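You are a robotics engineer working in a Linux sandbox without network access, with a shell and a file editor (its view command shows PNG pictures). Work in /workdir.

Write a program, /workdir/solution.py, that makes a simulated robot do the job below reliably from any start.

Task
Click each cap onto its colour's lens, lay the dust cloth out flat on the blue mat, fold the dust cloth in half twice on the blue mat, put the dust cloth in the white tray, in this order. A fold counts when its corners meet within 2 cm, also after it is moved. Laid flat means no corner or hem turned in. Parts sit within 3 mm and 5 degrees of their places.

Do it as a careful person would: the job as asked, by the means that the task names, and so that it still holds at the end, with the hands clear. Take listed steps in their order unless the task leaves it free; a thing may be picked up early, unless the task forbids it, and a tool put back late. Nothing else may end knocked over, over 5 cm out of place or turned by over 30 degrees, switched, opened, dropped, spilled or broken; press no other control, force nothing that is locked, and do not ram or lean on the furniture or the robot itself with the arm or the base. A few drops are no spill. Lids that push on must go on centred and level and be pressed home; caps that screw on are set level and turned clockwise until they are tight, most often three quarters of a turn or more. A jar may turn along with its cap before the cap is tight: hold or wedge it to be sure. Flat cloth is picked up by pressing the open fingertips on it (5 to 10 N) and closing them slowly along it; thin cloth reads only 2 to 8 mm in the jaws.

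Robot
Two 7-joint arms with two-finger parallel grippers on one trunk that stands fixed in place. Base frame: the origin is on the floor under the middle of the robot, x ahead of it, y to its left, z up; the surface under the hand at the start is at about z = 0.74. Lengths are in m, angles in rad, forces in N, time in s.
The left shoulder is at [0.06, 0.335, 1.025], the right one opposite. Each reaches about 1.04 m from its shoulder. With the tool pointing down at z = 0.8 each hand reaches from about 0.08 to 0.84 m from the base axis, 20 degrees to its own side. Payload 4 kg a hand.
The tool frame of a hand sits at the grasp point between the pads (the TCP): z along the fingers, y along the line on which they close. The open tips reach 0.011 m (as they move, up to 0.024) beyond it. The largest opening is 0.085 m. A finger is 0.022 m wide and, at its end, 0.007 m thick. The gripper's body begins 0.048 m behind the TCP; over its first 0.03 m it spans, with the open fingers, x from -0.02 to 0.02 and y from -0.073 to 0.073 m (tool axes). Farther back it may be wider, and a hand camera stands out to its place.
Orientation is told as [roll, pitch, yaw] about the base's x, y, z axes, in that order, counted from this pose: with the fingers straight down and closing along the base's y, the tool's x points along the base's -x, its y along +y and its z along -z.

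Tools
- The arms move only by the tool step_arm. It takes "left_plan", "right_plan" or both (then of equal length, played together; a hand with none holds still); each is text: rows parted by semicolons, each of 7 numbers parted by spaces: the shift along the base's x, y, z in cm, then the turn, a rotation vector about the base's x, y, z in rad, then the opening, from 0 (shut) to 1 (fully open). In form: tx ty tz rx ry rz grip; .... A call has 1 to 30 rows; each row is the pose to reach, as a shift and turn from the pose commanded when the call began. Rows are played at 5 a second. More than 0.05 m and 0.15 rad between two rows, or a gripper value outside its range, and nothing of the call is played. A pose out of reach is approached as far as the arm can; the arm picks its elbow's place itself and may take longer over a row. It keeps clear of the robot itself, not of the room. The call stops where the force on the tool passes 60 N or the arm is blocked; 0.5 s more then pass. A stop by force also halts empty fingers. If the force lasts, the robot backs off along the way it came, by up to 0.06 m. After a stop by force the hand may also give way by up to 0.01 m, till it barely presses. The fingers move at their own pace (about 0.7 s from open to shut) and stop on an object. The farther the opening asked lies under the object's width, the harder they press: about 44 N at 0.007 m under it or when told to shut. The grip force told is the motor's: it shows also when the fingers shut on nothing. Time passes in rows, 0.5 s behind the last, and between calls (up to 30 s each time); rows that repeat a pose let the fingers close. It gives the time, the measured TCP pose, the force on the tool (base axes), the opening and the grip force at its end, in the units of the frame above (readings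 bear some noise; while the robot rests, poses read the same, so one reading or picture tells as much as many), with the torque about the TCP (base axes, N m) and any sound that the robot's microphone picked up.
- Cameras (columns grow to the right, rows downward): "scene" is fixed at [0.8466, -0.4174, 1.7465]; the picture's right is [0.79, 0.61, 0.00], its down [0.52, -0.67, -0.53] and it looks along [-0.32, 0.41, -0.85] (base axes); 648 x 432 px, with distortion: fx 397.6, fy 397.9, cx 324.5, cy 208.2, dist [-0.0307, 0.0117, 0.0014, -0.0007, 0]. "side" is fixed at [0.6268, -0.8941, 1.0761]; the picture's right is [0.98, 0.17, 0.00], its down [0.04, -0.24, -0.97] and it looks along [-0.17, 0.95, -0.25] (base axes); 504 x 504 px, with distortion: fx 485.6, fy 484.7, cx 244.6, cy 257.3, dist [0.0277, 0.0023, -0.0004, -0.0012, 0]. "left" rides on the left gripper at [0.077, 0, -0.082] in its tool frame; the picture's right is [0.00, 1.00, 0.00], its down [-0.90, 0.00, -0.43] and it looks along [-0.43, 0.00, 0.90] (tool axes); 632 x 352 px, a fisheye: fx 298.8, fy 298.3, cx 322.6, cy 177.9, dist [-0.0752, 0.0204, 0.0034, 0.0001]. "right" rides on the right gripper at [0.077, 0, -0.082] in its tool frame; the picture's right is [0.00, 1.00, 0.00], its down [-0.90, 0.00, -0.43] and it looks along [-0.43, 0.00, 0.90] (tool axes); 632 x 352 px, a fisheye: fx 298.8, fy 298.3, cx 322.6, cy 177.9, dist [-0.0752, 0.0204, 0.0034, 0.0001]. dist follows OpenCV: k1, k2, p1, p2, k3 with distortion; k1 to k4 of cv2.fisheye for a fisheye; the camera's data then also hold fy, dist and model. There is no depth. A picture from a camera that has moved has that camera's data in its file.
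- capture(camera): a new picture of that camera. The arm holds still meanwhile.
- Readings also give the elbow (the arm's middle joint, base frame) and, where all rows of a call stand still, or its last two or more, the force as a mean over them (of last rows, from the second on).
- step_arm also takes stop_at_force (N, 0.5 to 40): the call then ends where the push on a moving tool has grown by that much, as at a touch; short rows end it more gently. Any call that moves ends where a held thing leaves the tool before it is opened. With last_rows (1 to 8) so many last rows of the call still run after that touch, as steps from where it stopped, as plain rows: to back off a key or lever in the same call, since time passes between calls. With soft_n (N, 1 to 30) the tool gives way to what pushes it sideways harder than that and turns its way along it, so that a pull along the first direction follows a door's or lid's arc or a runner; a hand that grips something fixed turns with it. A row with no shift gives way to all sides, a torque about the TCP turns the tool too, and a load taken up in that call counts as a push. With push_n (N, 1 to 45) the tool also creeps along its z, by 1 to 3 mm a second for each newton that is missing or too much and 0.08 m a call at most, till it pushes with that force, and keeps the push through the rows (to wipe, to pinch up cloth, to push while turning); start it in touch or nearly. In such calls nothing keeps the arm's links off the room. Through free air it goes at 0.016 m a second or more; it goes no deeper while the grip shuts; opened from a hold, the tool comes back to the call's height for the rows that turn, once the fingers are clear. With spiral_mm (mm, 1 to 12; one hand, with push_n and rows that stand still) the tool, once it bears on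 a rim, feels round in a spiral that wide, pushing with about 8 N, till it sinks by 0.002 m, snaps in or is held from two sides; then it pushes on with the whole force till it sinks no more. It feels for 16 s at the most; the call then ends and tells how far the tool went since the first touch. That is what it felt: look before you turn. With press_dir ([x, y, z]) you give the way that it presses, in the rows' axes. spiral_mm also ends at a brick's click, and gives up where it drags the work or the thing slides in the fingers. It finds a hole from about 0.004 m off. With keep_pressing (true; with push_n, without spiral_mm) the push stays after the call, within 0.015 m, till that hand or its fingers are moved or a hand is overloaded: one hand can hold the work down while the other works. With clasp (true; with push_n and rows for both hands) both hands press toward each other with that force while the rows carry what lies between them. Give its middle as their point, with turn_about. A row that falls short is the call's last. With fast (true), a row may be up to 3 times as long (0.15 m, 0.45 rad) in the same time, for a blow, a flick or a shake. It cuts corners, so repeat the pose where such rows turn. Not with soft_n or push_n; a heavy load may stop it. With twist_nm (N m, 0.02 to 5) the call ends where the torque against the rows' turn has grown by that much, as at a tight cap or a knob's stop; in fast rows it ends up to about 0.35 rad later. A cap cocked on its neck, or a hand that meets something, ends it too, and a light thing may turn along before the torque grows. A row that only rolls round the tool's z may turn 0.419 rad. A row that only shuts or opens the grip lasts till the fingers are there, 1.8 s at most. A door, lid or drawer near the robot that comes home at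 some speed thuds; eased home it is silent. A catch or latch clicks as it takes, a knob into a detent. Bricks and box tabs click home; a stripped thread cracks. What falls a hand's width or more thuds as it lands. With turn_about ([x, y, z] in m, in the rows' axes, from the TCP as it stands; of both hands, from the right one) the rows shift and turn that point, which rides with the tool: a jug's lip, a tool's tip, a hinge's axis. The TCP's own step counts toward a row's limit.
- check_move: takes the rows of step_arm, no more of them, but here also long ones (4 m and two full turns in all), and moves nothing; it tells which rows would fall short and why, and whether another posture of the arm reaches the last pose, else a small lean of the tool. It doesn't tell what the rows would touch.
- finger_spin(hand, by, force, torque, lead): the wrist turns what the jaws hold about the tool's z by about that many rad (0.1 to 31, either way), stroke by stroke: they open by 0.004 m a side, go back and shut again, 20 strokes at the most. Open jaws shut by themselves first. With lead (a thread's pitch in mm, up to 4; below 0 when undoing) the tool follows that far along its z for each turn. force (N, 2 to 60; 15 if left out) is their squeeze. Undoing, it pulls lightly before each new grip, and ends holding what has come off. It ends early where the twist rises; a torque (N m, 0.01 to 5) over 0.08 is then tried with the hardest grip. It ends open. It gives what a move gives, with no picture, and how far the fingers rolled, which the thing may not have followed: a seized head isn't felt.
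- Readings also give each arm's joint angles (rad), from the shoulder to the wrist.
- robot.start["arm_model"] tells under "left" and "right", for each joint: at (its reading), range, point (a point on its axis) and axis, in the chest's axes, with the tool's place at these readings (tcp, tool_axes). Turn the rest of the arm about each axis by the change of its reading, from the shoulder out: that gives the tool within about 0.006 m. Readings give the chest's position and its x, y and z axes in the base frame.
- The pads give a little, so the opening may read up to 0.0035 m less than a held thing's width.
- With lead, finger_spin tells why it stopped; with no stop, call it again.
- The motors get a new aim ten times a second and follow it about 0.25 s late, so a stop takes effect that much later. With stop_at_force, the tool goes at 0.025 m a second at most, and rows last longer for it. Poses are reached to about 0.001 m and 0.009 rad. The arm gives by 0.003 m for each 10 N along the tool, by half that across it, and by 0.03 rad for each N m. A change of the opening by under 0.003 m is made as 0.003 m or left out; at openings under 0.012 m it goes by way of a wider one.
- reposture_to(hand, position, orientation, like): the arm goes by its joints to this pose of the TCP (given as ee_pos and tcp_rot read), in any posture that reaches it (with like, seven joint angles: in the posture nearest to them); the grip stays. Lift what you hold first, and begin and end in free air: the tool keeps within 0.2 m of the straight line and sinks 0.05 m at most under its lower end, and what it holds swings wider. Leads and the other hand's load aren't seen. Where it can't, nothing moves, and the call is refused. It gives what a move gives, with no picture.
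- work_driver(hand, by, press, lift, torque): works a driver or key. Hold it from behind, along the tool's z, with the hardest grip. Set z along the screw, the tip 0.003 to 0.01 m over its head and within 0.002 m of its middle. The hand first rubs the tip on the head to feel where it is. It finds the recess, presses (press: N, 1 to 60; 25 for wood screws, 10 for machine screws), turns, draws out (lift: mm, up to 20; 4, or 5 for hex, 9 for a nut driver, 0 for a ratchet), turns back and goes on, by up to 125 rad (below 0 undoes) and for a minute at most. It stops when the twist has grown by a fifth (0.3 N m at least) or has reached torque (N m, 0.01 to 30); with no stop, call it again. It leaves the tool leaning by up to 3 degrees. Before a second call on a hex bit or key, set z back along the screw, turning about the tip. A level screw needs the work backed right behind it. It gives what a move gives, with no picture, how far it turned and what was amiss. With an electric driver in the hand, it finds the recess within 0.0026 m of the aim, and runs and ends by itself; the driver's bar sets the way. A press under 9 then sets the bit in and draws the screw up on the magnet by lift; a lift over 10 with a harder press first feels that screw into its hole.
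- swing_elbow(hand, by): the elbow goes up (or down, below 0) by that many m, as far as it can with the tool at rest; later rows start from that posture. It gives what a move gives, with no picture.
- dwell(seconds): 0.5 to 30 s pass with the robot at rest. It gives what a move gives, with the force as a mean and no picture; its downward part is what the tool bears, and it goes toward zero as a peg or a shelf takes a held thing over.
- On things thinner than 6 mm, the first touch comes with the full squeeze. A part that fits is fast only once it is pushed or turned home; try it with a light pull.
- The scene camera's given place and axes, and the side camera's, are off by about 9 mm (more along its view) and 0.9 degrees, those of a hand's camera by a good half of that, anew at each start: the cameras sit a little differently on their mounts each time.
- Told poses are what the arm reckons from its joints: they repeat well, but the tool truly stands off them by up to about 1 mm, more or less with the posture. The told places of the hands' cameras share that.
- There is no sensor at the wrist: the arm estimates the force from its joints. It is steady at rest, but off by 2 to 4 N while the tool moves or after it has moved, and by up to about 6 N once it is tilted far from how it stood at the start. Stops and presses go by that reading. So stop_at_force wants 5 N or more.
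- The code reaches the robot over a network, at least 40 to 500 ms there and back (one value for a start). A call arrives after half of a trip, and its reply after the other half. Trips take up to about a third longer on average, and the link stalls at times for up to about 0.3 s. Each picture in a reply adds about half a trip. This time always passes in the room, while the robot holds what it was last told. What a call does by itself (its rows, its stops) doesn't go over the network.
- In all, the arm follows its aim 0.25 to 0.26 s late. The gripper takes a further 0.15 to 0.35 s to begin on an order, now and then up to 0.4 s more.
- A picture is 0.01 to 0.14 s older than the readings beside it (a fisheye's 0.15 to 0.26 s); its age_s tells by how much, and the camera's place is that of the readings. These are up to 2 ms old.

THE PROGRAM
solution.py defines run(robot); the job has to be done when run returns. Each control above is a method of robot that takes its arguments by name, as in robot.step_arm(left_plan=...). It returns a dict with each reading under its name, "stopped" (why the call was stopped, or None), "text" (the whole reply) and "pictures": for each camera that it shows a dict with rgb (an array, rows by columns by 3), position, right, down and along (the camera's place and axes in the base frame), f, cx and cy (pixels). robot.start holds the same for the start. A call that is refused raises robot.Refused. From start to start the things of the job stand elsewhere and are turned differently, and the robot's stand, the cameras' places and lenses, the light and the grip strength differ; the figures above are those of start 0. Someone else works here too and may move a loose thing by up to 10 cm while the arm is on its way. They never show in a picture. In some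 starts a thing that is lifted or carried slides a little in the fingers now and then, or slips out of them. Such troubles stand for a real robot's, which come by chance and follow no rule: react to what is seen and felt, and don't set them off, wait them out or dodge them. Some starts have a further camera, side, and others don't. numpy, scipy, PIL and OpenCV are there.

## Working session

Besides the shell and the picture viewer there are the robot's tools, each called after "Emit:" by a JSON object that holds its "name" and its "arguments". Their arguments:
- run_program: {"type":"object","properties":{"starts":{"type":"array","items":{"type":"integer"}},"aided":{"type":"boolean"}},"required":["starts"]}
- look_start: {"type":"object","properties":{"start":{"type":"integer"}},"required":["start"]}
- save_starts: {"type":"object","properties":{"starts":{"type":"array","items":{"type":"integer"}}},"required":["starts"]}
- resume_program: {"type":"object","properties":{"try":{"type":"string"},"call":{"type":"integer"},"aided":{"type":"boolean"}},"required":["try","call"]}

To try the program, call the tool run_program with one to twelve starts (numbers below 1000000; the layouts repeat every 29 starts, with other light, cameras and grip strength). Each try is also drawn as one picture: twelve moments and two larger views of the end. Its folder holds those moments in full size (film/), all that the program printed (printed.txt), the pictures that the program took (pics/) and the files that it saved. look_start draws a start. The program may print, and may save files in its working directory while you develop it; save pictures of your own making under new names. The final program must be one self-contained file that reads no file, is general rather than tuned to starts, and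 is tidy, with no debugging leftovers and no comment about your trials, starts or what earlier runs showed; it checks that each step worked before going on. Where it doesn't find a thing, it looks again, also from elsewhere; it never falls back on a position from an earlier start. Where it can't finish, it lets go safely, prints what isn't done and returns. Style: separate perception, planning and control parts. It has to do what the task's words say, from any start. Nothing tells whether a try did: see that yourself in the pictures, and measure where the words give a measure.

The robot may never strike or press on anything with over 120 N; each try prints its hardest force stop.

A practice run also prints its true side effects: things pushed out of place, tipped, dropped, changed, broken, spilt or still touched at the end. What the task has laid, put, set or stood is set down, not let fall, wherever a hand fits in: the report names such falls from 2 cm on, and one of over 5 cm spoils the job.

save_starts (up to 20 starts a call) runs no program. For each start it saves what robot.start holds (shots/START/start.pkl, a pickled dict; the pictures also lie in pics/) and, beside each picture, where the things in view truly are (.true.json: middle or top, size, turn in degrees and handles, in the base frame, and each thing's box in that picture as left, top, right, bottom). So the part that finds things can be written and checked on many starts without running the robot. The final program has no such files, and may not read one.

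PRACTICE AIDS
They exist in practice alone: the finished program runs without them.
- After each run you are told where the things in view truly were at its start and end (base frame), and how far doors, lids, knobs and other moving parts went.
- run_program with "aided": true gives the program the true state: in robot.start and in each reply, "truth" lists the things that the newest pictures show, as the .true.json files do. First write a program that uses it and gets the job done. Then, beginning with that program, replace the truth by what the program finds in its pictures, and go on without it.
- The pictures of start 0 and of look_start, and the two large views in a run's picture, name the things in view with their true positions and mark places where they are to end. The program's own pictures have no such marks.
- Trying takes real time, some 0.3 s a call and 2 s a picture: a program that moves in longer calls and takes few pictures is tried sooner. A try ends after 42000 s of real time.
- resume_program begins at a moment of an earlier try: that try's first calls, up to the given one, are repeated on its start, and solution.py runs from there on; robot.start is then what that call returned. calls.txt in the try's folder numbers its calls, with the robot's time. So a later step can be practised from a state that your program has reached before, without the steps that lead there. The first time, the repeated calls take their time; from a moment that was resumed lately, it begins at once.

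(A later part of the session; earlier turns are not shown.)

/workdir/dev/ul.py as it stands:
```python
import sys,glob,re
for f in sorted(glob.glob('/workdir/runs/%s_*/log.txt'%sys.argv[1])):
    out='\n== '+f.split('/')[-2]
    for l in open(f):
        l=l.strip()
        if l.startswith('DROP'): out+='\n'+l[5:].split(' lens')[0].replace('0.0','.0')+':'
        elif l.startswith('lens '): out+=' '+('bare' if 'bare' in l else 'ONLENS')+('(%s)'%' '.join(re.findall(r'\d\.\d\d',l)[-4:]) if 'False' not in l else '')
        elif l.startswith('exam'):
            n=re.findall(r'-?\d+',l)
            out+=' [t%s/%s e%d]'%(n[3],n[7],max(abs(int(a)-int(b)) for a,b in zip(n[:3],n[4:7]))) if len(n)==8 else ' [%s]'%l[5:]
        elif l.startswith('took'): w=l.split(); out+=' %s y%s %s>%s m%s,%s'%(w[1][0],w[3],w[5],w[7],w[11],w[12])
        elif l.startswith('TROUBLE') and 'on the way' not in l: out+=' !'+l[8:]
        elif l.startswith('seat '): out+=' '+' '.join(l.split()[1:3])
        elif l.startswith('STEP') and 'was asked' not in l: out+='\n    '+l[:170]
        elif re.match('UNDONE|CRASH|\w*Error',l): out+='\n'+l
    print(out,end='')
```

```bash
cd /workdir && python3 dev/ul.py 202 2>/dev/null
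```

```text
== 202_start332
purple .0550 ([628 -437 754] 90): ONLENS(0.48 0.88 0.29 0.80) 0 proud
    STEP t=72.2 stopped in row 1 (right hand): the force on the tool passed its limit at 68 N (the readings are from after the  r [0.4989, -0.3173, 0.7966] F[1.0, -2.3, -2.7] !purple an arm could not go on
    STEP t=73.3 stopped in row 1 (right hand): the force on the tool passed its limit at 72 N (the readings are from after the  r [0.4994, -0.3176, 0.7972] F[0.4, -2.1, -4.0] [t90/90 e1] T y2.7 0.3>-0.97 m5,7 [t180/180 e1] T y1.6 0.6>-0.97 m9,7 [t92/90 e1] T y4.3 0.3>-0.97 m8,7 [t0/0 e1] !purple it was not between the fingers 1 home
red .0550 ([670 -443 746] 180): ONLENS(0.67 0.76 0.26 0.81) 0 proud
    STEP t=299.3 stopped in row 3 (right hand): the arm was blocked (hand on something outside); the commanded pose is now the   r [0.5694, -0.3344, 0.8135] F[-0.7, -4.3, 2.6 !red an arm could not go on !red it was not between the fingers !red it did not find its seat [t180/180 e1] T y1.5 0.3>-0.97 m9,7 [t180/180 e1] F y1.1 0.6>-0.97 m9,7 [t180/180 e1] T y-0.1 0.6>-0.97 m7,9 [t92/90 e2] T y4.3 0.3>-0.97 m8,7 [t0/0 e1]
yellow .0050 ([560 -460 746] 180): ONLENS(0.73 0.56 0.18 0.82) 0 proud
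    STEP t=606.6 stopped in row 8 (right hand): the force on the tool passed its limit at 69 N (the readings are from after the  r [0.6039, -0.3093, 0.8099] F[4.3, 3.4, 0.1]  !yellow an arm could not go on
    STEP t=608.7 stopped in row 2 (right hand): the force on the tool passed its limit at 80 N (the readings are from after the  r [0.6033, -0.3092, 0.8106] F[-2.3, -0.9, 0.7
    STEP t=610.1 stopped in row 3 (right hand): the force on the tool passed its limit at 70 N (the readings are from after the  r [0.5919, -0.3144, 0.8079] F[5.0, 2.9, 0.2]  !yellow an arm could not go on !yellow it was not between the fingers
green .0400 ([700 -450 746] 0): ONLENS(0.50 0.37 0.25 0.94) 0 proud
    STEP t=671.0 stopped in row 1 (right hand): the arm was blocked (hand on something outside); the commanded pose is now the   r [0.6705, -0.3255, 0.7977] F[0.6, -0.6, 0.1] !green an arm could not go on
    STEP t=672.5 stopped in row 1 (right hand): the arm was blocked (hand on something outside); the commanded pose is now the   r [0.6704, -0.3254, 0.7978] F[2.1, -0.8, 0.6] !green it was not between the fingers 1 home
blue .0050 ([626 -240 748] 0): ONLENS(0.25 0.46 0.21 0.70) 0 bare [t0/0 e1] !blue it is not on its lens 1 home
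UNDONE (red yellow)
== 202_start333
purple .0300 ([612 -520 746] 180): ONLENS(0.40 0.77 0.28 0.78) 0 proud [t180/180 e2] T y1.9 0.6>-0.97 m-3,7 [t92/90 e0] T y4.3 -0.3>-0.97 m5,6 [t0/0 e1] !purple it sat askew 1 home
red .0120 ([588 -504 755] 38): bare [t180/38 e0] T y-2.8 0.3>-0.97 m3,9 [t0/0 e1] 1 home
yellow .0550 None: ONLENS(0.63 0.81 0.20 0.79) 0 proud
    STEP t=331.7 stopped in row 5 (right hand): the arm was blocked; the commanded pose is now the measured one  r [0.5826, -0.4475, 0.827] F[-0.6, -4.6, -0.1] w0.0000 !yellow an arm could not go on !yellow it was not between the fingers !yellow it did not find its seat [t180/180 e2] T y0.8 0.6>-0.97 m6,9 [t91/90 e1] T y4.3 0.3>-0.97 m8,7 [t0/0 e0]
green .0000 ([727 -489 746] 180): ONLENS(0.41 0.73 0.24 0.85) 0 proud
    STEP t=561.8 stopped in row 1 (right hand): the arm was blocked (hand on something outside); the commanded pose is now the   r [0.671, -0.4238, 0.7976] F[0.7, -0.7, 1.0]  !green an arm could not go on
    STEP t=563.0 stopped in row 1 (right hand): the arm was blocked (hand on something outside); the commanded pose is now the   r [0.6713, -0.4238, 0.798] F[1.6, -1.3, 0.4]  !green it was not between the fingers !green it did not find its seat [green ([728 -489 748] t180) true None] T y1.0 0.6>-0.97 m7,9 [t91/90 e1] T y4.3 0.3>-0.97 m8,7 [t0/0 e1]
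blue .0300 ([685 -470 752] 162): ONLENS(0.21 0.62 0.23 0.80) 0 proud
    STEP t=777.3 stopped in row 4 (right hand): the arm was blocked (hand on something outside); the commanded pose is now the   r [0.7234, -0.4183, 0.8115] F[-9.8, -4.0, 5.9 !blue an arm could not go on [t180/162 e1] T y1.6 0.3>-0.97 m8,3 [t180/180 e1] T y1.7 0.3>-0.97 m9,3 [blue ([695 -502 747] t180) true None] T y1.7 0.3>-0.97 m9,3 [t180/180 e1] T y2.0 0.3>-0.97 m9,3 [blue ([697 -500 747] t180) true None] T y1.8 0.3>-0.97 m9,3 [t180/180 e1] T y1.3 0.3>-0.97 m9,3 [t180/180 e1] T y1.8 0.3>-0.97 m9,3 [t180/180 e1] T y1.8 0.3>-0.97 m9,3 [blue ([683 -499 747] t180) true None] T y1.8 0.3>-0.97 m9,3 [t180/180 e1] T y1.9 0.3>-0.97 m9,3 !blue it does not come to lie right [t180/180 e2] T y2.1 0.3>-0.97 m9,3 [t180/180 e1] T y2.2 0.3>-0.97 m9,3 [t180/180 e1] T y1.9 0.3>-0.97 m9,3
    STEP t=1287.7  (right joints [-0.148, 0.824, 0.264, 1.157, -0.204, 1.189, 2.955]) r [0.6342, -0.4908, 0.8809] F[-1.1, -0.3, -1.4] w0.0851 [blue ([692 -503 747] t180) true None] T y1.9 0.3>-0.97 m9,3
    STEP t=1327.0  (right joints [-0.129, 0.826, 0.307, 1.161, -0.243, 1.19, 2.978]) r [0.6343, -0.4916, 0.881] F[-0.2, -0.3, -1.0] w0.0851 [t180/180 e1] T y2.1 0.3>-0.97 m9,4 !blue it does not come to lie right
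UNDONE (yellow green blue)
== 202_start334
purple .0120 ([527 -436 746] 0): ONLENS(0.50 0.68 0.27 0.94) 0 proud [t0/0 e1] !purple it sat askew 1 home
red .0550 ([603 -344 753] 149): ONLENS(0.60 0.79 0.25 0.90) 0 proud !red a move was refused: row 1 steps farther than a row can; nothing moved !red it was not between the fingers 0 proud [t180/31 e1] T y2.5 0.6>-0.97 m1,8 [t0/0 e1] !red it sat askew
yellow .0120 ([556 -431 746] 180): ONLENS(0.53 0.60 0.21 0.85) 0 proud [yellow None true ([556 -431 746] 180)] [t180/180 e1] T y-0.7 0.0>-0.97 m6,6 [yellow ([505 -336 747] t180) true None] T y1.5 0.6>-0.97 m8,6 [t90/90 e0] T y4.7 0.3>-0.97 m7,4 [t0/0 e0] !yellow it sat askew 1 home
green .0200 ([637 -396 746] 180): ONLENS(0.43 0.70 0.27 0.84)
    STEP t=686.0  (heard: pop) r [0.6696, -0.2725, 0.8167] F[-0.8, -0.9, -0.2] w0.0852 0 proud
    STEP t=695.4 stopped in row 1 (right hand): the arm was blocked (hand on something outside); the commanded pose is now the   r [0.6687, -0.2741, 0.7985] F[1.1, 1.6, -1.7] !green an arm could not go on
    STEP t=697.0 stopped in row 1 (right hand): the arm was blocked (hand on something outside); the commanded pose is now the   r [0.6691, -0.2741, 0.799] F[2.6, 1.4, -2.4]  !green it was not between the fingers !green it did not find its seat [green ([638 -398 748] t180) true None] T y-0.8 0.3>-0.97 m9,9 [green ([623 -346 747] t180) true None] T y1.7 0.6>-0.97 m9,5 [t88/89 e1] T y1.6 -0.6>0.60 m8,9 [t0/0 e1]
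blue .0120 ([670 -357 746] 0): ONLENS(0.28 0.78 0.26 0.79) 0 proud
    STEP t=969.3 stopped in row 4 (right hand): the arm was blocked; the commanded pose is now the measured one  r [0.6999, -0.2802, 0.8259] F[2.3, 1.1, 4.9] w0.0129 !blue an arm could not go on [t0/0 e1] 1 home
UNDONE (red green)
== 202_start335
purple .0000 ([503 -370 777] 0): ONLENS(0.79 0.92 0.82 0.87) 1 home
red .0120 ([540 -445 746] 180): ONLENS(0.43 0.76 0.22 0.85) 0 proud
    STEP t=117.7 stopped in row 3 (right hand): the force on the tool passed its limit at 77 N (the readings are from after the  r [0.5493, -0.3756, 0.8102] F[0.1, -1.5, 3.7] !red an arm could not go on !red it was not between the fingers !red it did not find its seat [t180/180 e1] T y2.2 0.3>-0.97 m5,7 [t180/180 e1] T y1.6 0.6>-0.97 m9,7 [t90/90 e1] T y4.7 0.3>-0.97 m7,7 [t0/0 e1]
yellow .0120 None: ONLENS(0.47 0.84 0.19 0.67) 0 proud
    STEP t=374.2 stopped in row 4 (right hand): the arm was blocked (hand on something outside); the commanded pose is now the   r [0.6035, -0.381, 0.8202] F[3.9, -0.1, 0.9]  !yellow an arm could not go on !yellow it was not between the fingers !yellow it did not find its seat [yellow ([624 -420 747] t180) true None] T y-1.5 -0.6>0.60 m9,7 [t180/180 e1] T y1.9 0.6>-0.97 m7,9 [t90/90 e1] T y4.7 0.3>-0.97 m7,5 [t0/0 e0]
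green .0120 ([767 -503 746] 0): ONLENS(0.45 0.73 0.30 0.90) 0 proud
    STEP t=625.3 stopped in row 1 (right hand): the arm was blocked (hand on something outside); the commanded pose is now the   r [0.6729, -0.3728, 0.7966] F[-0.5, -3.0, -2. !green an arm could not go on
    STEP t=626.6 stopped in row 1 (right hand): the arm was blocked (hand on something outside); the commanded pose is now the   r [0.6729, -0.3728, 0.7967] F[1.5, -1.8, -3.2 !green it was not between the fingers 1 home
blue .0050 ([738 -305 748] 180): ONLENS(0.23 0.73 0.23 0.76) 0 proud
    STEP t=728.5 stopped in row 4 (right hand): the arm was blocked (hand on something outside); the commanded pose is now the   r [0.7204, -0.3743, 0.8129] F[6.3, -5.0, 0.2] !blue an arm could not go on [t180/180 e2] T y-1.6 -0.6>0.60 m-6,8 [blue ([534 -426 748] t180) true None] T y1.4 0.6>-0.97 m7,9 [t90/90 e1] T y4.3 0.6>-0.97 m8,5 [t0/0 e1] 1 home
UNDONE (red yellow)
== 202_start336
    STEP t=35.4  (heard: thud) r [0.5375, -0.2427, 0.8375] F[1.3, -0.1, -1.6] w0.0429
purple .0400 None: ONLENS(0.44 0.64 0.23 0.87) 0 proud
    STEP t=66.4 stopped in row 1 (right hand): the force on the tool passed its limit at 68 N (the readings are from after the  r [0.5017, -0.2267, 0.7976] F[4.0, -2.5, -1.2] !purple an arm could not go on
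    STEP t=67.5 stopped in row 1 (right hand): the force on the tool passed its limit at 67 N (the readings are from after the  r [0.5022, -0.2266, 0.7981] F[3.1, -1.3, -1.0] !purple it is not in sight !purple it is not in sight
red .0400 None: ONLENS(0.62 0.75 0.23 0.87) 0 proud
    STEP t=168.3 stopped in row 3 (right hand): the arm was blocked; the commanded pose is now the measured one  r [0.5879, -0.2516, 0.8049] F[1.5, -0.3, -3.1] w0.0000 !red an arm could not go on !red it was not between the fingers !red it did not find its seat [red ([609 -325 748] t180) true None] T y1.9 0.6>-0.97 m7,7 [red ([498 -462 757] t91) true None] T y4.3 0.3>-0.97 m8,5 [red ([495 -464 747] t0) true None]
yellow .0300 None: ONLENS(0.66 0.91 0.22 0.82) 0 proud
    STEP t=383.9 stopped in row 4 (right hand): the arm was blocked (hand on something outside); the commanded pose is now the   r [0.6065, -0.2245, 0.8122] F[-0.5, 0.3, -1.8 !yellow an arm could not go on
    STEP t=386.1 stopped in row 4 (right hand): the force on the tool passed its limit at 66 N (the readings are from after the  r [0.6038, -0.2288, 0.8168] F[-4.8, 0.8, 22.1 !yellow it was not between the fingers !yellow it did not find its seat [yellow ([540 -307 748] t180) true None] T y1.3 0.3>-0.97 m9,3 [yellow ([588 -286 748] t180) true None] T y1.9 0.6>-0.97 m8,3 [yellow ([577 -301 759] t91) true None] T y1.1 -0.6>0.60 m8,9 [yellow ([635 -302 747] t0) true None]
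green .0120 None: ONLENS(0.39 0.69 0.30 0.78) 0 proud
    STEP t=634.8 stopped in row 1 (right hand): the arm was blocked (hand on something outside); the commanded pose is now the   r [0.673, -0.2185, 0.7972] F[3.7, 0.2, -2.0]  !green an arm could not go on
    STEP t=636.2 stopped in row 1 (right hand): the arm was blocked (hand on something outside); the commanded pose is now the   r [0.6731, -0.2185, 0.7973] F[3.9, -0.7, -2.0 !green it was not between the fingers 1 home
blue .0200 None: ONLENS(0.46 0.46 0.25 0.76) 0 proud
    STEP t=731.7 stopped in row 3 (right hand): the force on the tool passed its limit at 72 N (the readings are from after the  r [0.7269, -0.2286, 0.8062] F[2.2, 2.4, -4.3] !blue an arm could not go on [blue ([654 -283 748] t0) true None] 1 home
UNDONE (purple red yellow)
== 202_start337
purple .0400 ([518 -268 746] 180): ONLENS(0.43 0.86 0.32 0.78) 0 proud
    STEP t=77.6 stopped in row 5 (right hand): the arm was blocked (hand on something outside); the commanded pose is now the   r [0.5329, -0.223, 0.8032] F[-2.2, -0.3, -2.7] !purple an arm could not go on !purple it was not between the fingers !purple it did not find its seat [t180/180 e2] T y-1.2 -0.6>0.60 m3,8 [t180/180 e2] T y0.3 0.0>-0.97 m8,7 [t90/90 e1] T y1.3 -0.6>0.60 m8,9 [t0/0 e2]
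red .0000 ([555 -220 783] 0): ONLENS(0.99 0.92 0.85 0.92) 1 home
yellow .0120 ([501 -289 746] 0): ONLENS(0.45 0.77 0.19 0.81) 0 proud
    STEP t=376.5 stopped in row 3 (right hand): the force on the tool passed its limit at 68 N (the readings are from after the  r [0.6101, -0.2234, 0.8117] F[3.9, 1.3, 1.3]  !yellow an arm could not go on
    STEP t=378.5 stopped in row 3 (right hand): the force on the tool passed its limit at 115 N (the readings are from after th  r [0.6057, -0.2269, 0.8193] F[-0.9, -0.5, 3.4 !yellow it was not between the fingers 1 home !green it was not between the fingers
green .0550 ([667 -338 753] 157): ONLENS(0.41 0.71 0.26 0.88) 0 proud
    STEP t=469.1 stopped in row 1 (right hand): the arm was blocked (hand on something outside); the commanded pose is now the   r [0.6704, -0.2235, 0.7971] F[3.1, -0.6, 3.5] !green an arm could not go on
    STEP t=470.4 stopped in row 1 (right hand): the arm was blocked (hand on something outside); the commanded pose is now the   r [0.6704, -0.2234, 0.7973] F[4.3, -0.2, 1.4] [t162/157 e1] T y5.2 0.3>-0.97 m7,5 [t180/180 e1] T y1.3 0.6>-0.97 m9,5 [t90/90 e1] T y1.5 -0.6>0.60 m8,9 [t0/0 e1] !green it was not between the fingers
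blue .0300 ([593 -285 746] 180): ONLENS(0.21 0.76 0.26 0.81) 0 proud
    STEP t=664.6 stopped in row 3 (right hand): the arm was blocked; the commanded pose is now the measured one  r [0.721, -0.2254, 0.8146] F[-3.4, -3.8, 4.9] w0.0000 !blue an arm could not go on !blue it was not between the fingers !blue it did not find its seat [t180/180 e1] T y-1.7 -0.6>0.60 m9,8 [t180/180 e2] F y1.8 -0.6>0.60 m4,9 [t180/180 e2] F y-1.4 0.3>-0.97 m4,9 [t180/180 e2] T y-2.9 0.0>-0.97 m2,7 [t180/180 e2] T y1.5 0.3>-0.97 m9,7
UNDONE (purple green blue)
```

```bash
cd /workdir && cp dev/solution_188.py solution.py && ls src src_bak_188 && wc -l src/* && for f in src/*; do b=$(basename $f); if [ -f src_bak_188/$b ]; then diff -q $f src_bak_188/$b; else echo "new $b"; fi; done
```

```text
src:
00_head.py
10_see.py
12_table.py
14_caps.py
15_fallen.py
16_cloth.py
18_tray.py
20_kin.py
21_survey.py
22_capplan.py
24_clothplan.py
30_arms.py
35_site.py
40_capjob.py
50_clothjob.py
60_run.py
90_dev.py

src_bak_188:
00_head.py
10_see.py
12_table.py
14_caps.py
16_cloth.py
18_tray.py
20_kin.py
21_survey.py
22_capplan.py
24_clothplan.py
30_arms.py
35_site.py
40_capjob.py
50_clothjob.py
60_run.py
90_dev.py
    75 src/00_head.py
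    94 src/10_see.py
   132 src/12_table.py
   182 src/14_caps.py
    82 src/15_fallen.py
   174 src/16_cloth.py
    51 src/18_tray.py
   120 src/20_kin.py
    32 src/21_survey.py
   119 src/22_capplan.py
   401 src/24_clothplan.py
   132 src/30_arms.py
    42 src/35_site.py
   277 src/40_capjob.py
   355 src/50_clothjob.py
    28 src/60_run.py
    98 src/90_dev.py
  2394 total
Files src/00_head.py and src_bak_188/00_head.py differ
Files src/14_caps.py and src_bak_188/14_caps.py differ
new 15_fallen.py
Files src/20_kin.py and src_bak_188/20_kin.py differ
Files src/21_survey.py and src_bak_188/21_survey.py differ
Files src/22_capplan.py and src_bak_188/22_capplan.py differ
Files src/40_capjob.py and src_bak_188/40_capjob.py differ
```

```bash
cd /workdir && cat src/4*.py
```

```text
# ---------------------------------------------------------------------------
# Control: the caps
# ---------------------------------------------------------------------------

DOWNWARD = [0, 0, -1]
CAP_TRIES = 8


class Capping:
    """The right hand puts each cap on its lens."""

    hand = "right"

    def __init__(self, arms, site):
        self.arms, self.mat, self.table_edge = arms, site.mats[self.hand], site.table_edge
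        front, side = self.mat.x - self.mat.length / 2, self.mat.y - self.mat.width / 2
        chart = Chart((front - 0.03, side - 0.4), (front + 0.44, side + 0.03), 0.002)
        views = site.views[self.hand][1:]
        self.lenses = find_lenses(views, chart, self.mat)
        if len(self.lenses) < len(CAP_COLOURS):
            site.visit({self.hand: search_poses(self.mat, (front + 0.1, side - 0.05))[:3]})
            self.lenses = {**find_lenses(site.views[self.hand][-3:], chart, self.mat), **self.lenses}
        if not self.lenses:
            raise Trouble("the lenses are not in sight")
        lenses = list(self.lenses.values())
        self.caps = {colour: cap for colour in CAP_COLOURS if (cap := agreed_cap(views, colour, lenses))}
        self.obstacles = Obstacles(chart, clutter(views, chart) & (chart.xy[..., 0] > front), lenses, self.caps.values())
        self.carry_z = max(lens.top for lens in lenses) + 0.018
        # The middle of the held cap's underside, in the tool frame.
        self.offset = None
        self.failed_yaws = {colour: [] for colour in CAP_COLOURS}

    def cap_all(self):
        """Gives the colours that are left undone."""
        return [colour for colour in CAP_COLOURS if colour not in self.lenses or not self.cap(colour)]

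    def cap(self, colour):
        for _ in range(CAP_TRIES):
            try:
                self.pick(colour)
                self.put_on(colour)
                return True
            except SETBACKS as trouble:
                print(f"{colour} cap: {trouble}")
                log("TROUBLE", colour, trouble)  # DEV
                with suppress(*SETBACKS):
                    self.let_go(colour)
        return False

    def let_go(self, colour):
        if self.arms.holds(self.hand):
            self.put_back(colour)
        self.rise()

    def move(self, pose, **options):
        return self.arms.follow([{self.hand: pose}], **options)

    def set_grip(self, grip):
        self.move(self.arms.pose(self.hand)._replace(grip=grip))

    def look(self):
        return self.arms.look(self.hand)[0]

    def rise(self):
        now = self.arms.pose(self.hand)
        self.move(now._replace(p=point(now.p, max(now.p[2], self.carry_z + TIP_AHEAD + 0.003))))

    def others(self, colour):
        return [cap for name, cap in self.caps.items() if name != colour]

    def free_spots(self, colour):
        return self.obstacles.free_spots(self.others(colour))

    def merit_for(self, colour):
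        clearance = partial(self.obstacles.clearance, caps=self.others(colour))
        return partial(pose_merit, self.hand, clearance=clearance, wound=self.arms.winding(self.hand))

    def yaw_for(self, colour, pose_at, failed=()):
        return best_yaw(pose_at, self.merit_for(colour), failed)

    def views_from(self, first, later=()):
        """Pictures from some poses; the first ones are taken in the order that rolls the wrist least."""
        for pose in [*sorted(first, key=lambda pose: abs(winding(self.hand, pose) - self.arms.winding(self.hand))), *later]:
            self.arms.travel({self.hand: pose})
            yield self.look()

    def disc_in(self, views, colour):
        disc = find_disc(views, colour, self.lenses[colour].band, self.lenses.values())
        return disc if disc and disc.middle[0] > self.table_edge else None

    def search(self, colour, fallen=True):
        """Looks from above, and from several places, for a cap that is not where it was. One that may have fallen is set right."""
        self.rise()
        near = self.caps.pop(colour).xy if colour in self.caps else self.lenses[colour].xy
        poses = search_poses(self.mat, near)
        for view in self.views_from(poses[:2], poses[2:]):
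            self.caps.update({name: found[0] for name in list(self.caps) + [colour] * (not fallen)
                              if (found := find_caps(view, name, self.lenses.values()))})
            if colour not in self.caps and (disc := self.disc_in([view], colour)):
                self.set_right(colour, disc.middle[:2])
            if colour in self.caps:
                return
        raise Trouble("it is not in sight")

    def set_right(self, colour, xy):
        """Looks at a place from three sides, and turns the cap that is there till it lies on the table, open side down."""
        for _ in range(5):
            disc = self.disc_in(list(self.views_from(examining_poses(self.mat, xy))), colour)
            log("  exam", colour, disc and (disc.middle, "t%.0f" % np.degrees(np.arccos(disc.axis[2]))), "true", true_cap(self.arms, colour))  # DEV
            if disc is None:
                return
            if disc.lies_right:
                self.caps[colour] = Cap(disc.middle[:2], disc.radius)
                return
            if len(self.failed_yaws[colour]) > 4:
                raise Trouble("the fingers do not get at it")
            plan = RightingPlan(self.hand, disc, self.free_spots(colour), self.merit_for(colour), self.failed_yaws[colour])
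            if self.turn_over(plan):
                xy, self.failed_yaws[colour] = plan.spot, []
            else:
                xy = disc.middle[:2]
                self.failed_yaws[colour].append(plan.yaw)
        raise Trouble("it does not come to lie right")

    def turn_over(self, plan):
        """Tells whether the fingers got hold of the cap."""
        self.come_down(plan.take)
        if self.arms.pose(self.hand).p[2] < plan.take.p[2] + 0.005:
            self.clasp(plan.disc.middle)
        held = abs(self.arms.width(self.hand) - 2 * plan.disc.radius) < 0.004
        log("  took", held, DEBUG["right"], self.arms.width(self.hand), self.arms.pose(self.hand).p - plan.take.p, "to", plan.spot)  # DEV
        if held:
            self.rise()
            self.come_down(plan.leave._replace(grip=0))
        self.set_grip(plan.take.grip)
        self.rise()
        return held

    def come_down(self, pose):
        """Goes over a pose with the fingers upright, so that the wrist rolls freely, and then down to it or to a touch."""
        above = point(pose.p, self.carry_z + TIP_AHEAD + 0.01)
        self.arms.travel({self.hand: Pose(above, tool(azimuth(-pose.R[:, 0])), pose.grip)})
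        self.move(pose._replace(p=above))
        self.move(pose, stop_at_force=8)

    def pick(self, colour):
        if colour not in self.caps:
            self.search(colour)
        cap = self.caps[colour]
        grip, middle = cap_grip(cap), point(cap.xy, TABLE_Z)
        yaw = self.yaw_for(colour, lambda yaw: cap_pose(middle, yaw, grip), self.failed_yaws[colour])
        self.arms.travel({self.hand: cap_pose(point(cap.xy, self.carry_z), yaw, grip)})
        if not self.grasp(colour, middle, yaw):
            self.search(colour, fallen=False)
            if np.linalg.norm(self.caps[colour].xy - cap.xy) < 0.005:
                self.failed_yaws[colour].append(yaw)
            raise Trouble("it was not between the fingers")
        self.rise()

    def grasp(self, colour, middle, yaw):
        """Lowers the open fingers round a cap and shuts them if it is still there; tells whether they have it."""
        cap = self.caps[colour]
        down = cap_pose(middle, yaw, 2 * cap.radius / FULL_OPENING)._replace(grip=cap_grip(cap))
        self.move(down._replace(p=down.p + 0.025 * UP))
        self.move(down, stop_at_force=8)
        middle = middle + max(0, self.arms.pose(self.hand).p[2] - down.p[2] - 0.001) * UP
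        there = cap_near(self.look(), colour, middle, cap.radius)
        log(" grasp", middle, there, DEBUG.get("held"))  # DEV
        if there is None or np.linalg.norm(there - middle) > 0.005:
            return False
        self.clasp(middle)
        there = cap_near(self.look(), colour, middle, cap.radius)
        if there is None or abs(self.arms.width(self.hand) - 2 * cap.radius) > 0.004:
            self.set_grip(down.grip)
            return False
        self.note_offset(there)
        return True

    def note_offset(self, middle):
        pose = self.arms.pose(self.hand)
        self.offset = (middle - pose.p) @ pose.R

    def clasp(self, middle):
        self.note_offset(middle)
        self.set_grip(0)

    def held_at(self, middle, R):
        return Pose(middle - R @ self.offset, R, 0)

    def put_on(self, colour):
        """Carries the held cap to its lens and clicks it on."""
        lens, cap = self.lenses[colour], self.caps[colour]
        grip = cap_grip(cap)
        R = tool(self.yaw_for(colour, lambda yaw: cap_pose(point(lens.xy, lens.top + 0.015), yaw, grip)), CAP_TILT)
        above = point(lens.xy, self.carry_z)
        self.arms.travel({self.hand: self.held_at(above, R)})
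        there, snaps = cap_near(self.look(), colour, above, cap.radius), self.arms.snaps
        log(" carry", "slid", there is not None and there - above, DEBUG["held"], self.arms.width(self.hand))  # DEV
        if self.arms.width(self.hand) < cap.radius:
            self.set_grip(grip)
            if cap_seat(self.look(), colour, lens) == "bare":
                log("  lens bare", DEBUG["seat"])  # DEV
                self.search(colour)
                raise Trouble("it left the fingers on the way")
            log("  lens has it", DEBUG["seat"])  # DEV
            print(f"{colour} cap: it has fallen on to its lens")
        elif there is None or np.linalg.norm(there - above) > 0.0035:
            raise Trouble("it has slid in the fingers")
        elif not self.seat(lens, R):
            raise Trouble("it did not find its seat")
        self.set_grip(grip)
        self.rise()
        if self.arms.snaps == snaps:
            self.press_home(colour)
        seat = cap_seat(self.look(), colour, lens)
        log(" seat", self.arms.snaps - snaps, seat, DEBUG["seat"], true_cap(self.arms, colour))  # DEV
        if seat == "home" or seat == "proud" and self.arms.snaps > snaps:
            del self.caps[colour]
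        elif seat == "proud":
            self.take_off(colour)
            raise Trouble("it sat askew")
        else:
            self.search(colour)
            raise Trouble("it is not on its lens")

    def seat(self, lens, R):
        """Feels for the barrel with the held cap; tells whether the cap has sunk over it."""
        for _ in range(2):
            self.move(self.held_at(point(lens.xy, lens.top + 0.003), R))
            self.arms.play({self.hand: [self.arms.pose(self.hand)] * 12}, push_n=14, press_dir=DOWNWARD, spiral_mm=5)
            depth = lens.top - (self.arms.pose(self.hand).p + R @ self.offset)[2]
            log(" push depth %.4f" % depth, self.arms.force(self.hand)[2], [l[-28:] for l in self.arms.reading["text"].splitlines() if "went since" in l], str(self.arms.reading["stopped"])[30:75])  # DEV
            if depth > 0.005:
                return True
        return False

    def put_back(self, colour):
        """Sets the held cap down where it lay, or on a free spot, which levels it again."""
        self.rise()
        cap = self.caps.setdefault(colour, Cap(self.free_spots(colour)[0], self.lenses[colour].band))
        middle, grip = point(cap.xy, TABLE_Z), cap_grip(cap)
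        R = tool(self.yaw_for(colour, lambda yaw: cap_pose(middle, yaw, grip)), CAP_TILT)
        self.arms.travel({self.hand: self.held_at(point(middle, self.carry_z), R)})
        self.move(self.held_at(middle + 0.025 * UP, R))
        self.move(self.held_at(middle - 0.004 * UP, R), stop_at_force=8)
        self.set_grip(grip)
        self.search(colour)

    def take_off(self, colour):
        """Lifts a cap that sits askew off its lens and sets it down."""
        lens, grip = self.lenses[colour], cap_grip(self.caps[colour])
        middle = point(lens.xy, lens.shoulder + 0.004)
        pose = cap_pose(middle, self.yaw_for(colour, lambda yaw: cap_pose(middle + 0.025 * UP, yaw, grip)), grip)
        self.arms.travel({self.hand: pose._replace(p=pose.p + 0.04 * UP)})
        self.move(pose, stop_at_force=8)
        self.clasp(middle)
        self.put_back(colour)

    def press_home(self, colour):
        """Presses on a cap with the shut fingertips, harder each time, till it snaps."""
        lens, snaps = self.lenses[colour], self.arms.snaps
        top = point(lens.xy, lens.shoulder + CAP_HEIGHT + 0.002)
        yaw = self.yaw_for(colour, lambda yaw: pressing_pose(top + 0.015 * UP, yaw))
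        self.set_grip(0)
        self.arms.travel({self.hand: pressing_pose(top + 0.015 * UP, yaw)})
        self.move(pressing_pose(top - 0.01 * UP, yaw), stop_at_force=8)
        self.arms.play({self.hand: [self.arms.pose(self.hand)] * 10}, push_n=45, press_dir=DOWNWARD, keep_pressing=True)
        log(" press", self.arms.snaps - snaps, self.arms.force(self.hand) / 1000, self.arms.pose(self.hand).p - top)  # DEV
        if self.arms.snaps == snaps:
            now = self.arms.pose(self.hand)
            with suppress(Trouble):
                self.move(now._replace(p=now.p - 0.0035 * UP), step=0.001)
            log(" more", self.arms.snaps - snaps, self.arms.force(self.hand) / 1000, self.arms.pose(self.hand).p - top)  # DEV
        self.move(pressing_pose(top + 0.02 * UP, yaw))
        self.move(cap_pose(top + 0.025 * UP, yaw, 1))
```

```bash
cd /workdir && cat src/14_caps.py src/15_fallen.py
```

```text
# ---------------------------------------------------------------------------
# Perception: caps and lenses
# ---------------------------------------------------------------------------

CAP_HEIGHT = 0.012
EDGE_SHADE = 0.001
Cap = namedtuple("Cap", "xy radius")


def off_cylinder(view, rays, xy, radius, bottom, top):
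    """How far rays pass outside an upright cylinder; below 0 where they hit it."""
    first, last = view.on_level(rays, top), view.on_level(rays, bottom)
    way = last - first
    share = (((xy - first) * way).sum(1) / np.maximum((way * way).sum(1), 1e-12)).clip(0, 1)
    return np.linalg.norm(first + share[:, None] * way - xy, axis=1) - radius


def share_round(offsets):
    """The share of a full turn round a middle in which some offsets from it lie."""
    sectors = np.bincount((np.arctan2(*offsets.T) % (2 * np.pi) * 12 / np.pi).astype(int), minlength=24)
    return np.mean(sectors >= 2)


def fit_cap(view, pixels, middle, radius, play):
    """The cap at a known level whose outline some edge pixels follow, and how much of it they cover."""
    rays = view.bearings(pixels)

    def errors(guess):
        return off_cylinder(view, rays, guess[:2], guess[2], middle[2], middle[2] + CAP_HEIGHT)

    found = fit(errors, [*middle[:2], radius], [0.01, 0.01, play], narrowing(0.008, 0.0008, 8))
    on_outline = view.on_level(rays[np.abs(errors(found)) < 0.001], middle[2] + CAP_HEIGHT / 2) - found[:2]
    return Cap(found[:2], found[2] + EDGE_SHADE), share_round(on_outline)


def cap_rims(view, colour, lenses):
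    """The edge pixels of each cap-sized thing of a colour that is no lens."""
    pixels = view.edges(colour)
    for patch in patches(view.paint(colour), 60):
        patch = ndimage.binary_fill_holes(patch)
        rim = pixels[within(grown(patch, 3) & ~grown(patch, -3), pixels)]
        if len(rim) < 30:
            continue
        rays = view.bearings(rim)
        on_lens = any(np.mean(np.minimum(*lens.off_parts(view, rays)) < 0.004) > 0.5 for lens in lenses)
        if not on_lens and 0.02 < np.ptp(view.on_level(rays, TABLE_Z + CAP_HEIGHT), axis=0).max() < 0.075:
            yield rim


def find_caps(view, colour, lenses):
    """The round, cap-sized things of a colour that lie on the table, the roundest first."""
    found = []
    for rim in cap_rims(view, colour, lenses):
        outline = view.on_level(view.bearings(rim), TABLE_Z + CAP_HEIGHT)
        cap, covered = fit_cap(view, rim, point(outline.mean(0), TABLE_Z), 0.018, 0.01)
        if 0.012 < cap.radius < 0.025 and covered > 0.7:
            found.append((-covered, len(found), cap))
    return [cap for _, _, cap in sorted(found)]


def cap_near(view, colour, middle, radius):
    """Where a cap is that should have the middle of its underside near a point, or None."""
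    def near(pixels, margin):
        rays = view.bearings(pixels)
        return pixels[off_cylinder(view, rays, middle[:2], radius, middle[2], middle[2] + CAP_HEIGHT) < margin]

    painted = near(np.argwhere(view.paint(colour))[:, ::-1], 0)
    rim = near(view.edges(colour), 0.01)
    if len(painted) < 200 or len(rim) < 60:
        return None
    cap, covered = fit_cap(view, rim, middle, radius - EDGE_SHADE, 0.0003)
    DEBUG["held"] = "%d %.2f" % (len(painted), covered)  # DEV
    return point(cap.xy, middle[2]) if covered > 0.35 else None


def clutter(views, chart):
    """Where none of the views shows bare table."""
    bare = np.zeros(chart.xy.shape[:2], bool)
    for view in views:
        seen = chart.draw(view, view.smooth, TABLE_Z)
        tint = seen / np.maximum(seen.sum(2, keepdims=True), 1e-6)
        likely = chart.draw(view, view.paint("table"), TABLE_Z) > 0.99
        if likely.sum() > 500:
            bare |= likely & (np.linalg.norm(tint - np.median(tint[likely], axis=0), axis=2) < 0.035)
    return grown(grown(~bare, -1), 1)


class Lens(namedtuple("Lens", "x y shoulder band barrel band_height barrel_height")):
    """A coloured band, whose top is the shoulder, with the narrower dark barrel standing on it."""

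    @property
    def xy(self):
        return np.array([self.x, self.y])

    @property
    def top(self):
        return self.shoulder + self.barrel_height

    def off_parts(self, view, rays):
        return (off_cylinder(view, rays, self.xy, self.band, self.shoulder - self.band_height, self.shoulder),
                off_cylinder(view, rays, self.xy, self.barrel, self.shoulder, self.top))


def rough_lens(views, colour, chart, allowed):
    """The ring of a colour, dark within and bare without, on which the views agree best."""
    masks = [np.dstack([painted, (view.brightness < np.where(painted, 0.55, 0.7)) & ~table, table])
             for view in views for painted, table in [(view.paint(colour), view.paint("table"))]]
    offset = np.hypot(*np.mgrid[-16:17, -16:17]) * chart.cell
    best = (0.03, None)
    for z in np.arange(TABLE_Z + 0.02, TABLE_Z + 0.07, 0.005):
        coloured, dark, bare = cv2.split(np.mean([chart.draw(view, mask, z) for view, mask in zip(views, masks)], 0))
        for radius in (0.012, 0.014, 0.016, 0.018, 0.02, 0.022):
            ring, disc, beyond = (np.float32(part) / part.sum() for part in (
                np.abs(offset - radius) < 0.002, offset < radius - 0.003, np.abs(offset - radius - 0.006) < 0.002))
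            score = (cv2.filter2D(coloured, -1, ring) * cv2.filter2D(dark, -1, disc) ** 2
                     * cv2.filter2D(bare, -1, beyond) * allowed)
            if score.max() > best[0]:
                xy = chart.place(np.unravel_index(score.argmax(), score.shape))
                best = (score.max(), Lens(*xy, z, radius + 0.002, radius - 0.002, 0.006, 0.01))
    DEBUG.setdefault("ring", []).append(best[0])  # DEV
    return best[1]


def fit_lens(views, colour, lens, spread):
    """The lens whose band and barrel match the edges of its colour."""
    for inward, loose in ((0.004, 0.004), (0.001, 0.0015)):
        borders = []
        for view in views:
            pixels = view.edges(colour)
            rays = view.bearings(pixels[within(grown(view.paint(colour), 2), pixels)])
            band, barrel = lens.off_parts(view, rays)
            borders.append(rays[(band < inward + 0.002) & (barrel > -inward)])

        def errors(guess):
            band, barrel = np.hstack([Lens(*guess).off_parts(view, rays) for view, rays in zip(views, borders)])
            return np.where(np.abs(band) < np.abs(barrel), band, barrel)

        lens = Lens(*fit(errors, lens, spread, narrowing(loose, 0.001, 8)))
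    DEBUG["lens"] = (np.median(np.abs(errors(lens))), len(errors(lens)))  # DEV
    return lens


def find_lenses(views, chart, mat):
    """The lenses by colour. Blue comes last, as the glass of every lens is bluish."""
    found = {}
    allowed = mat.outside(chart.xy) > 0.015
    for colour in CAP_COLOURS:
        lens = rough_lens(views, colour, chart, allowed)
        if lens:
            found[colour] = fit_lens(views, colour, lens, [0.004, 0.004, 0.008, 0.003, 0.003, 0.001, 0.001])
            allowed &= np.linalg.norm(chart.xy - lens.xy, axis=2) > 0.035
    return found


def agreed_cap(views, colour, lenses):
    """The cap that most of the views show at one place; of equals, the one seen last."""
    sightings = [cap for view in views[::-1] for cap in find_caps(view, colour, lenses)]
    if not sightings:
        return None
    alike = max(([other for other in sightings if np.linalg.norm(other.xy - cap.xy) < 0.008] for cap in sightings), key=len)
    return Cap(np.median([cap.xy for cap in alike], 0), np.median([cap.radius for cap in alike]))


def cap_seat(view, colour, lens):
    """Whether a lens, seen from near by and aslant, is "bare" or has its cap "proud" or "home"."""
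    top = cap_near(view, colour, point(lens.xy, lens.shoulder), lens.band)
    facing = azimuth(view.frame()[0][:2] - lens.xy)

    def flank(angle):
        heights = lens.shoulder + np.arange(-0.002, 0.009, 0.0005)
        side = lens.xy + lens.band * heading(facing + angle)
        values = ndimage.uniform_filter1d(within(view.brightness, view.project([point(side, z) for z in heights])), 3)
        return values.min() / values.max()

    lid = view.project([point(lens.xy + 0.5 * lens.band * heading(k), lens.top + 0.003) for k in range(6)])
    bright, closed = np.median(within(view.brightness, lid)), [flank(angle) for angle in (-0.8, 0, 0.8)]
    DEBUG["seat"] = (top is not None and top[:2] - lens.xy, "bright %.2f closed %.2f %.2f %.2f" % (bright, *closed))  # DEV
    if top is None or max(closed) < 0.5 and bright < 0.6:
        return "bare"
    return "home" if min(closed) > 0.5 else "proud"



# ---------------------------------------------------------------------------
# Perception: a cap that has fallen
# ---------------------------------------------------------------------------

# The unevenness of light that tells a cap's hollow from its plain face.
PLAIN_FACE = 0.05


class Disc(namedtuple("Disc", "middle axis radius")):
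    """A cap in any pose; its axis points to its closed face."""

    @property
    def half_height(self):
        return self.radius * np.hypot(*self.axis[:2]) + CAP_HEIGHT / 2 * abs(self.axis[2])

    @property
    def lies_right(self):
        return self.axis[2] == 1 and self.middle[2] < TABLE_Z + CAP_HEIGHT - 0.002

    def off(self, view, rays):
        """How far rays pass outside it; below 0 where they hit it."""
        place, axes = view.frame()
        rays = rays @ axes.T
        across = np.cross(rays, self.axis)
        slant = np.linalg.norm(across, axis=1) + 1e-9
        wide, high = (np.abs(way @ (self.middle - place)) / slant for way in (across, np.cross(across, rays)))
        cos, sin = heading(np.linspace(0, np.pi / 2, 12))[..., None]
        return (wide * cos + (high - slant * CAP_HEIGHT / 2) * sin - self.radius * np.hypot(cos, rays @ self.axis * sin)).max(0)

    def confirmed(self, view, rays):
        """The share of its outline that some rays graze."""
        place, axes = view.frame()
        middle = unit((self.middle - place) @ axes)
        return share_round((rays[np.abs(self.off(view, rays)) < 0.002] - middle)[:, :2])

    def wrong_way_round(self, view):
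        """Above 0 where a view shows a hollow in the closed face or none in the open one; the more so, the more it faces them."""
        facing = unit(view.frame()[0] - self.middle) @ self.axis
        rings = np.hstack([size * heading(np.arange(0, 2 * np.pi, 0.2)) for size in np.linspace(0.5, 1, 6)]).T
        face = self.middle + np.sign(facing) * CAP_HEIGHT / 2 * self.axis
        pixels = view.project(face + (self.radius - 0.003) * rings @ np.linalg.svd([self.axis])[2][1:])
        light, plane = within(view.smooth.sum(2), pixels), np.column_stack([rings, np.ones(len(rings))])
        uneven = np.std(light - plane @ np.linalg.lstsq(plane, light, rcond=None)[0]) / light.mean()
        DEBUG.setdefault("faces", []).append("%.2f:%.3f" % (facing, uneven))  # DEV
        return facing ** 3 * np.clip(uneven / PLAIN_FACE - 1, -0.5, 0.5)


def fit_disc(sightings, guess):
    """The disc near a guess whose outline the rays of some views follow."""
    def disc(values):
        return Disc(values[:3], unit(values[3:]), guess.radius)

    def errors(values):
        return np.concatenate([disc(values).off(view, rays[::3]) for view, rays in sightings])

    return disc(fit(errors, [*guess.middle, *guess.axis], [0.01] * 3 + [0.5] * 3, narrowing(0.012, 0.0015, 7)))


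def find_disc(views, colour, radius, lenses):
    """The cap in any pose that most of the views confirm, or None. A slight lean, which an outline hardly shows, counts as none."""
    level = TABLE_Z + radius
    # In glare, the blue cap is as pale as the mat.
    paints = (colour, "mat") if colour == "blue" else (colour,)
    seen = [(view, rays, view.on_level(rays, level).mean(0))
            for view, paint in product(views, paints) for rays in map(view.bearings, cap_rims(view, paint, lenses))]
    found = []
    for _, _, place in seen:
        sightings = [(view, rays) for view, rays, xy in seen if np.linalg.norm(xy - place) < 0.04]
        for axis in (UP, *(point(heading(angle), 0.3) for angle in np.arange(6) * np.pi / 3)):
            disc = fit_disc(sightings, Disc(point(place, level), axis, radius - EDGE_SHADE))
            shares = {view: share for view, rays in sightings if (share := disc.confirmed(view, rays)) > 0.6}
            misfit = np.mean([np.minimum(np.abs(disc.off(view, rays)), 0.002).mean() / 0.002 for view, rays in sightings])
            if len(shares) > len(views) / 2 and -0.006 < disc.middle[2] - disc.half_height - TABLE_Z < 0.065:
                found.append((sum(shares.values()) * (1 - misfit), len(found), disc, shares))
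    if not found:
        return None
    _, _, disc, confirming = max(found)
    DEBUG["faces"] = ["%.2f" % s for s in confirming.values()]  # DEV
    axis = -disc.axis if sum(map(disc.wrong_way_round, confirming)) > 0 else disc.axis
    return Disc(disc.middle, np.round(axis) if abs(axis[2]) > 0.96 else axis, radius)
```

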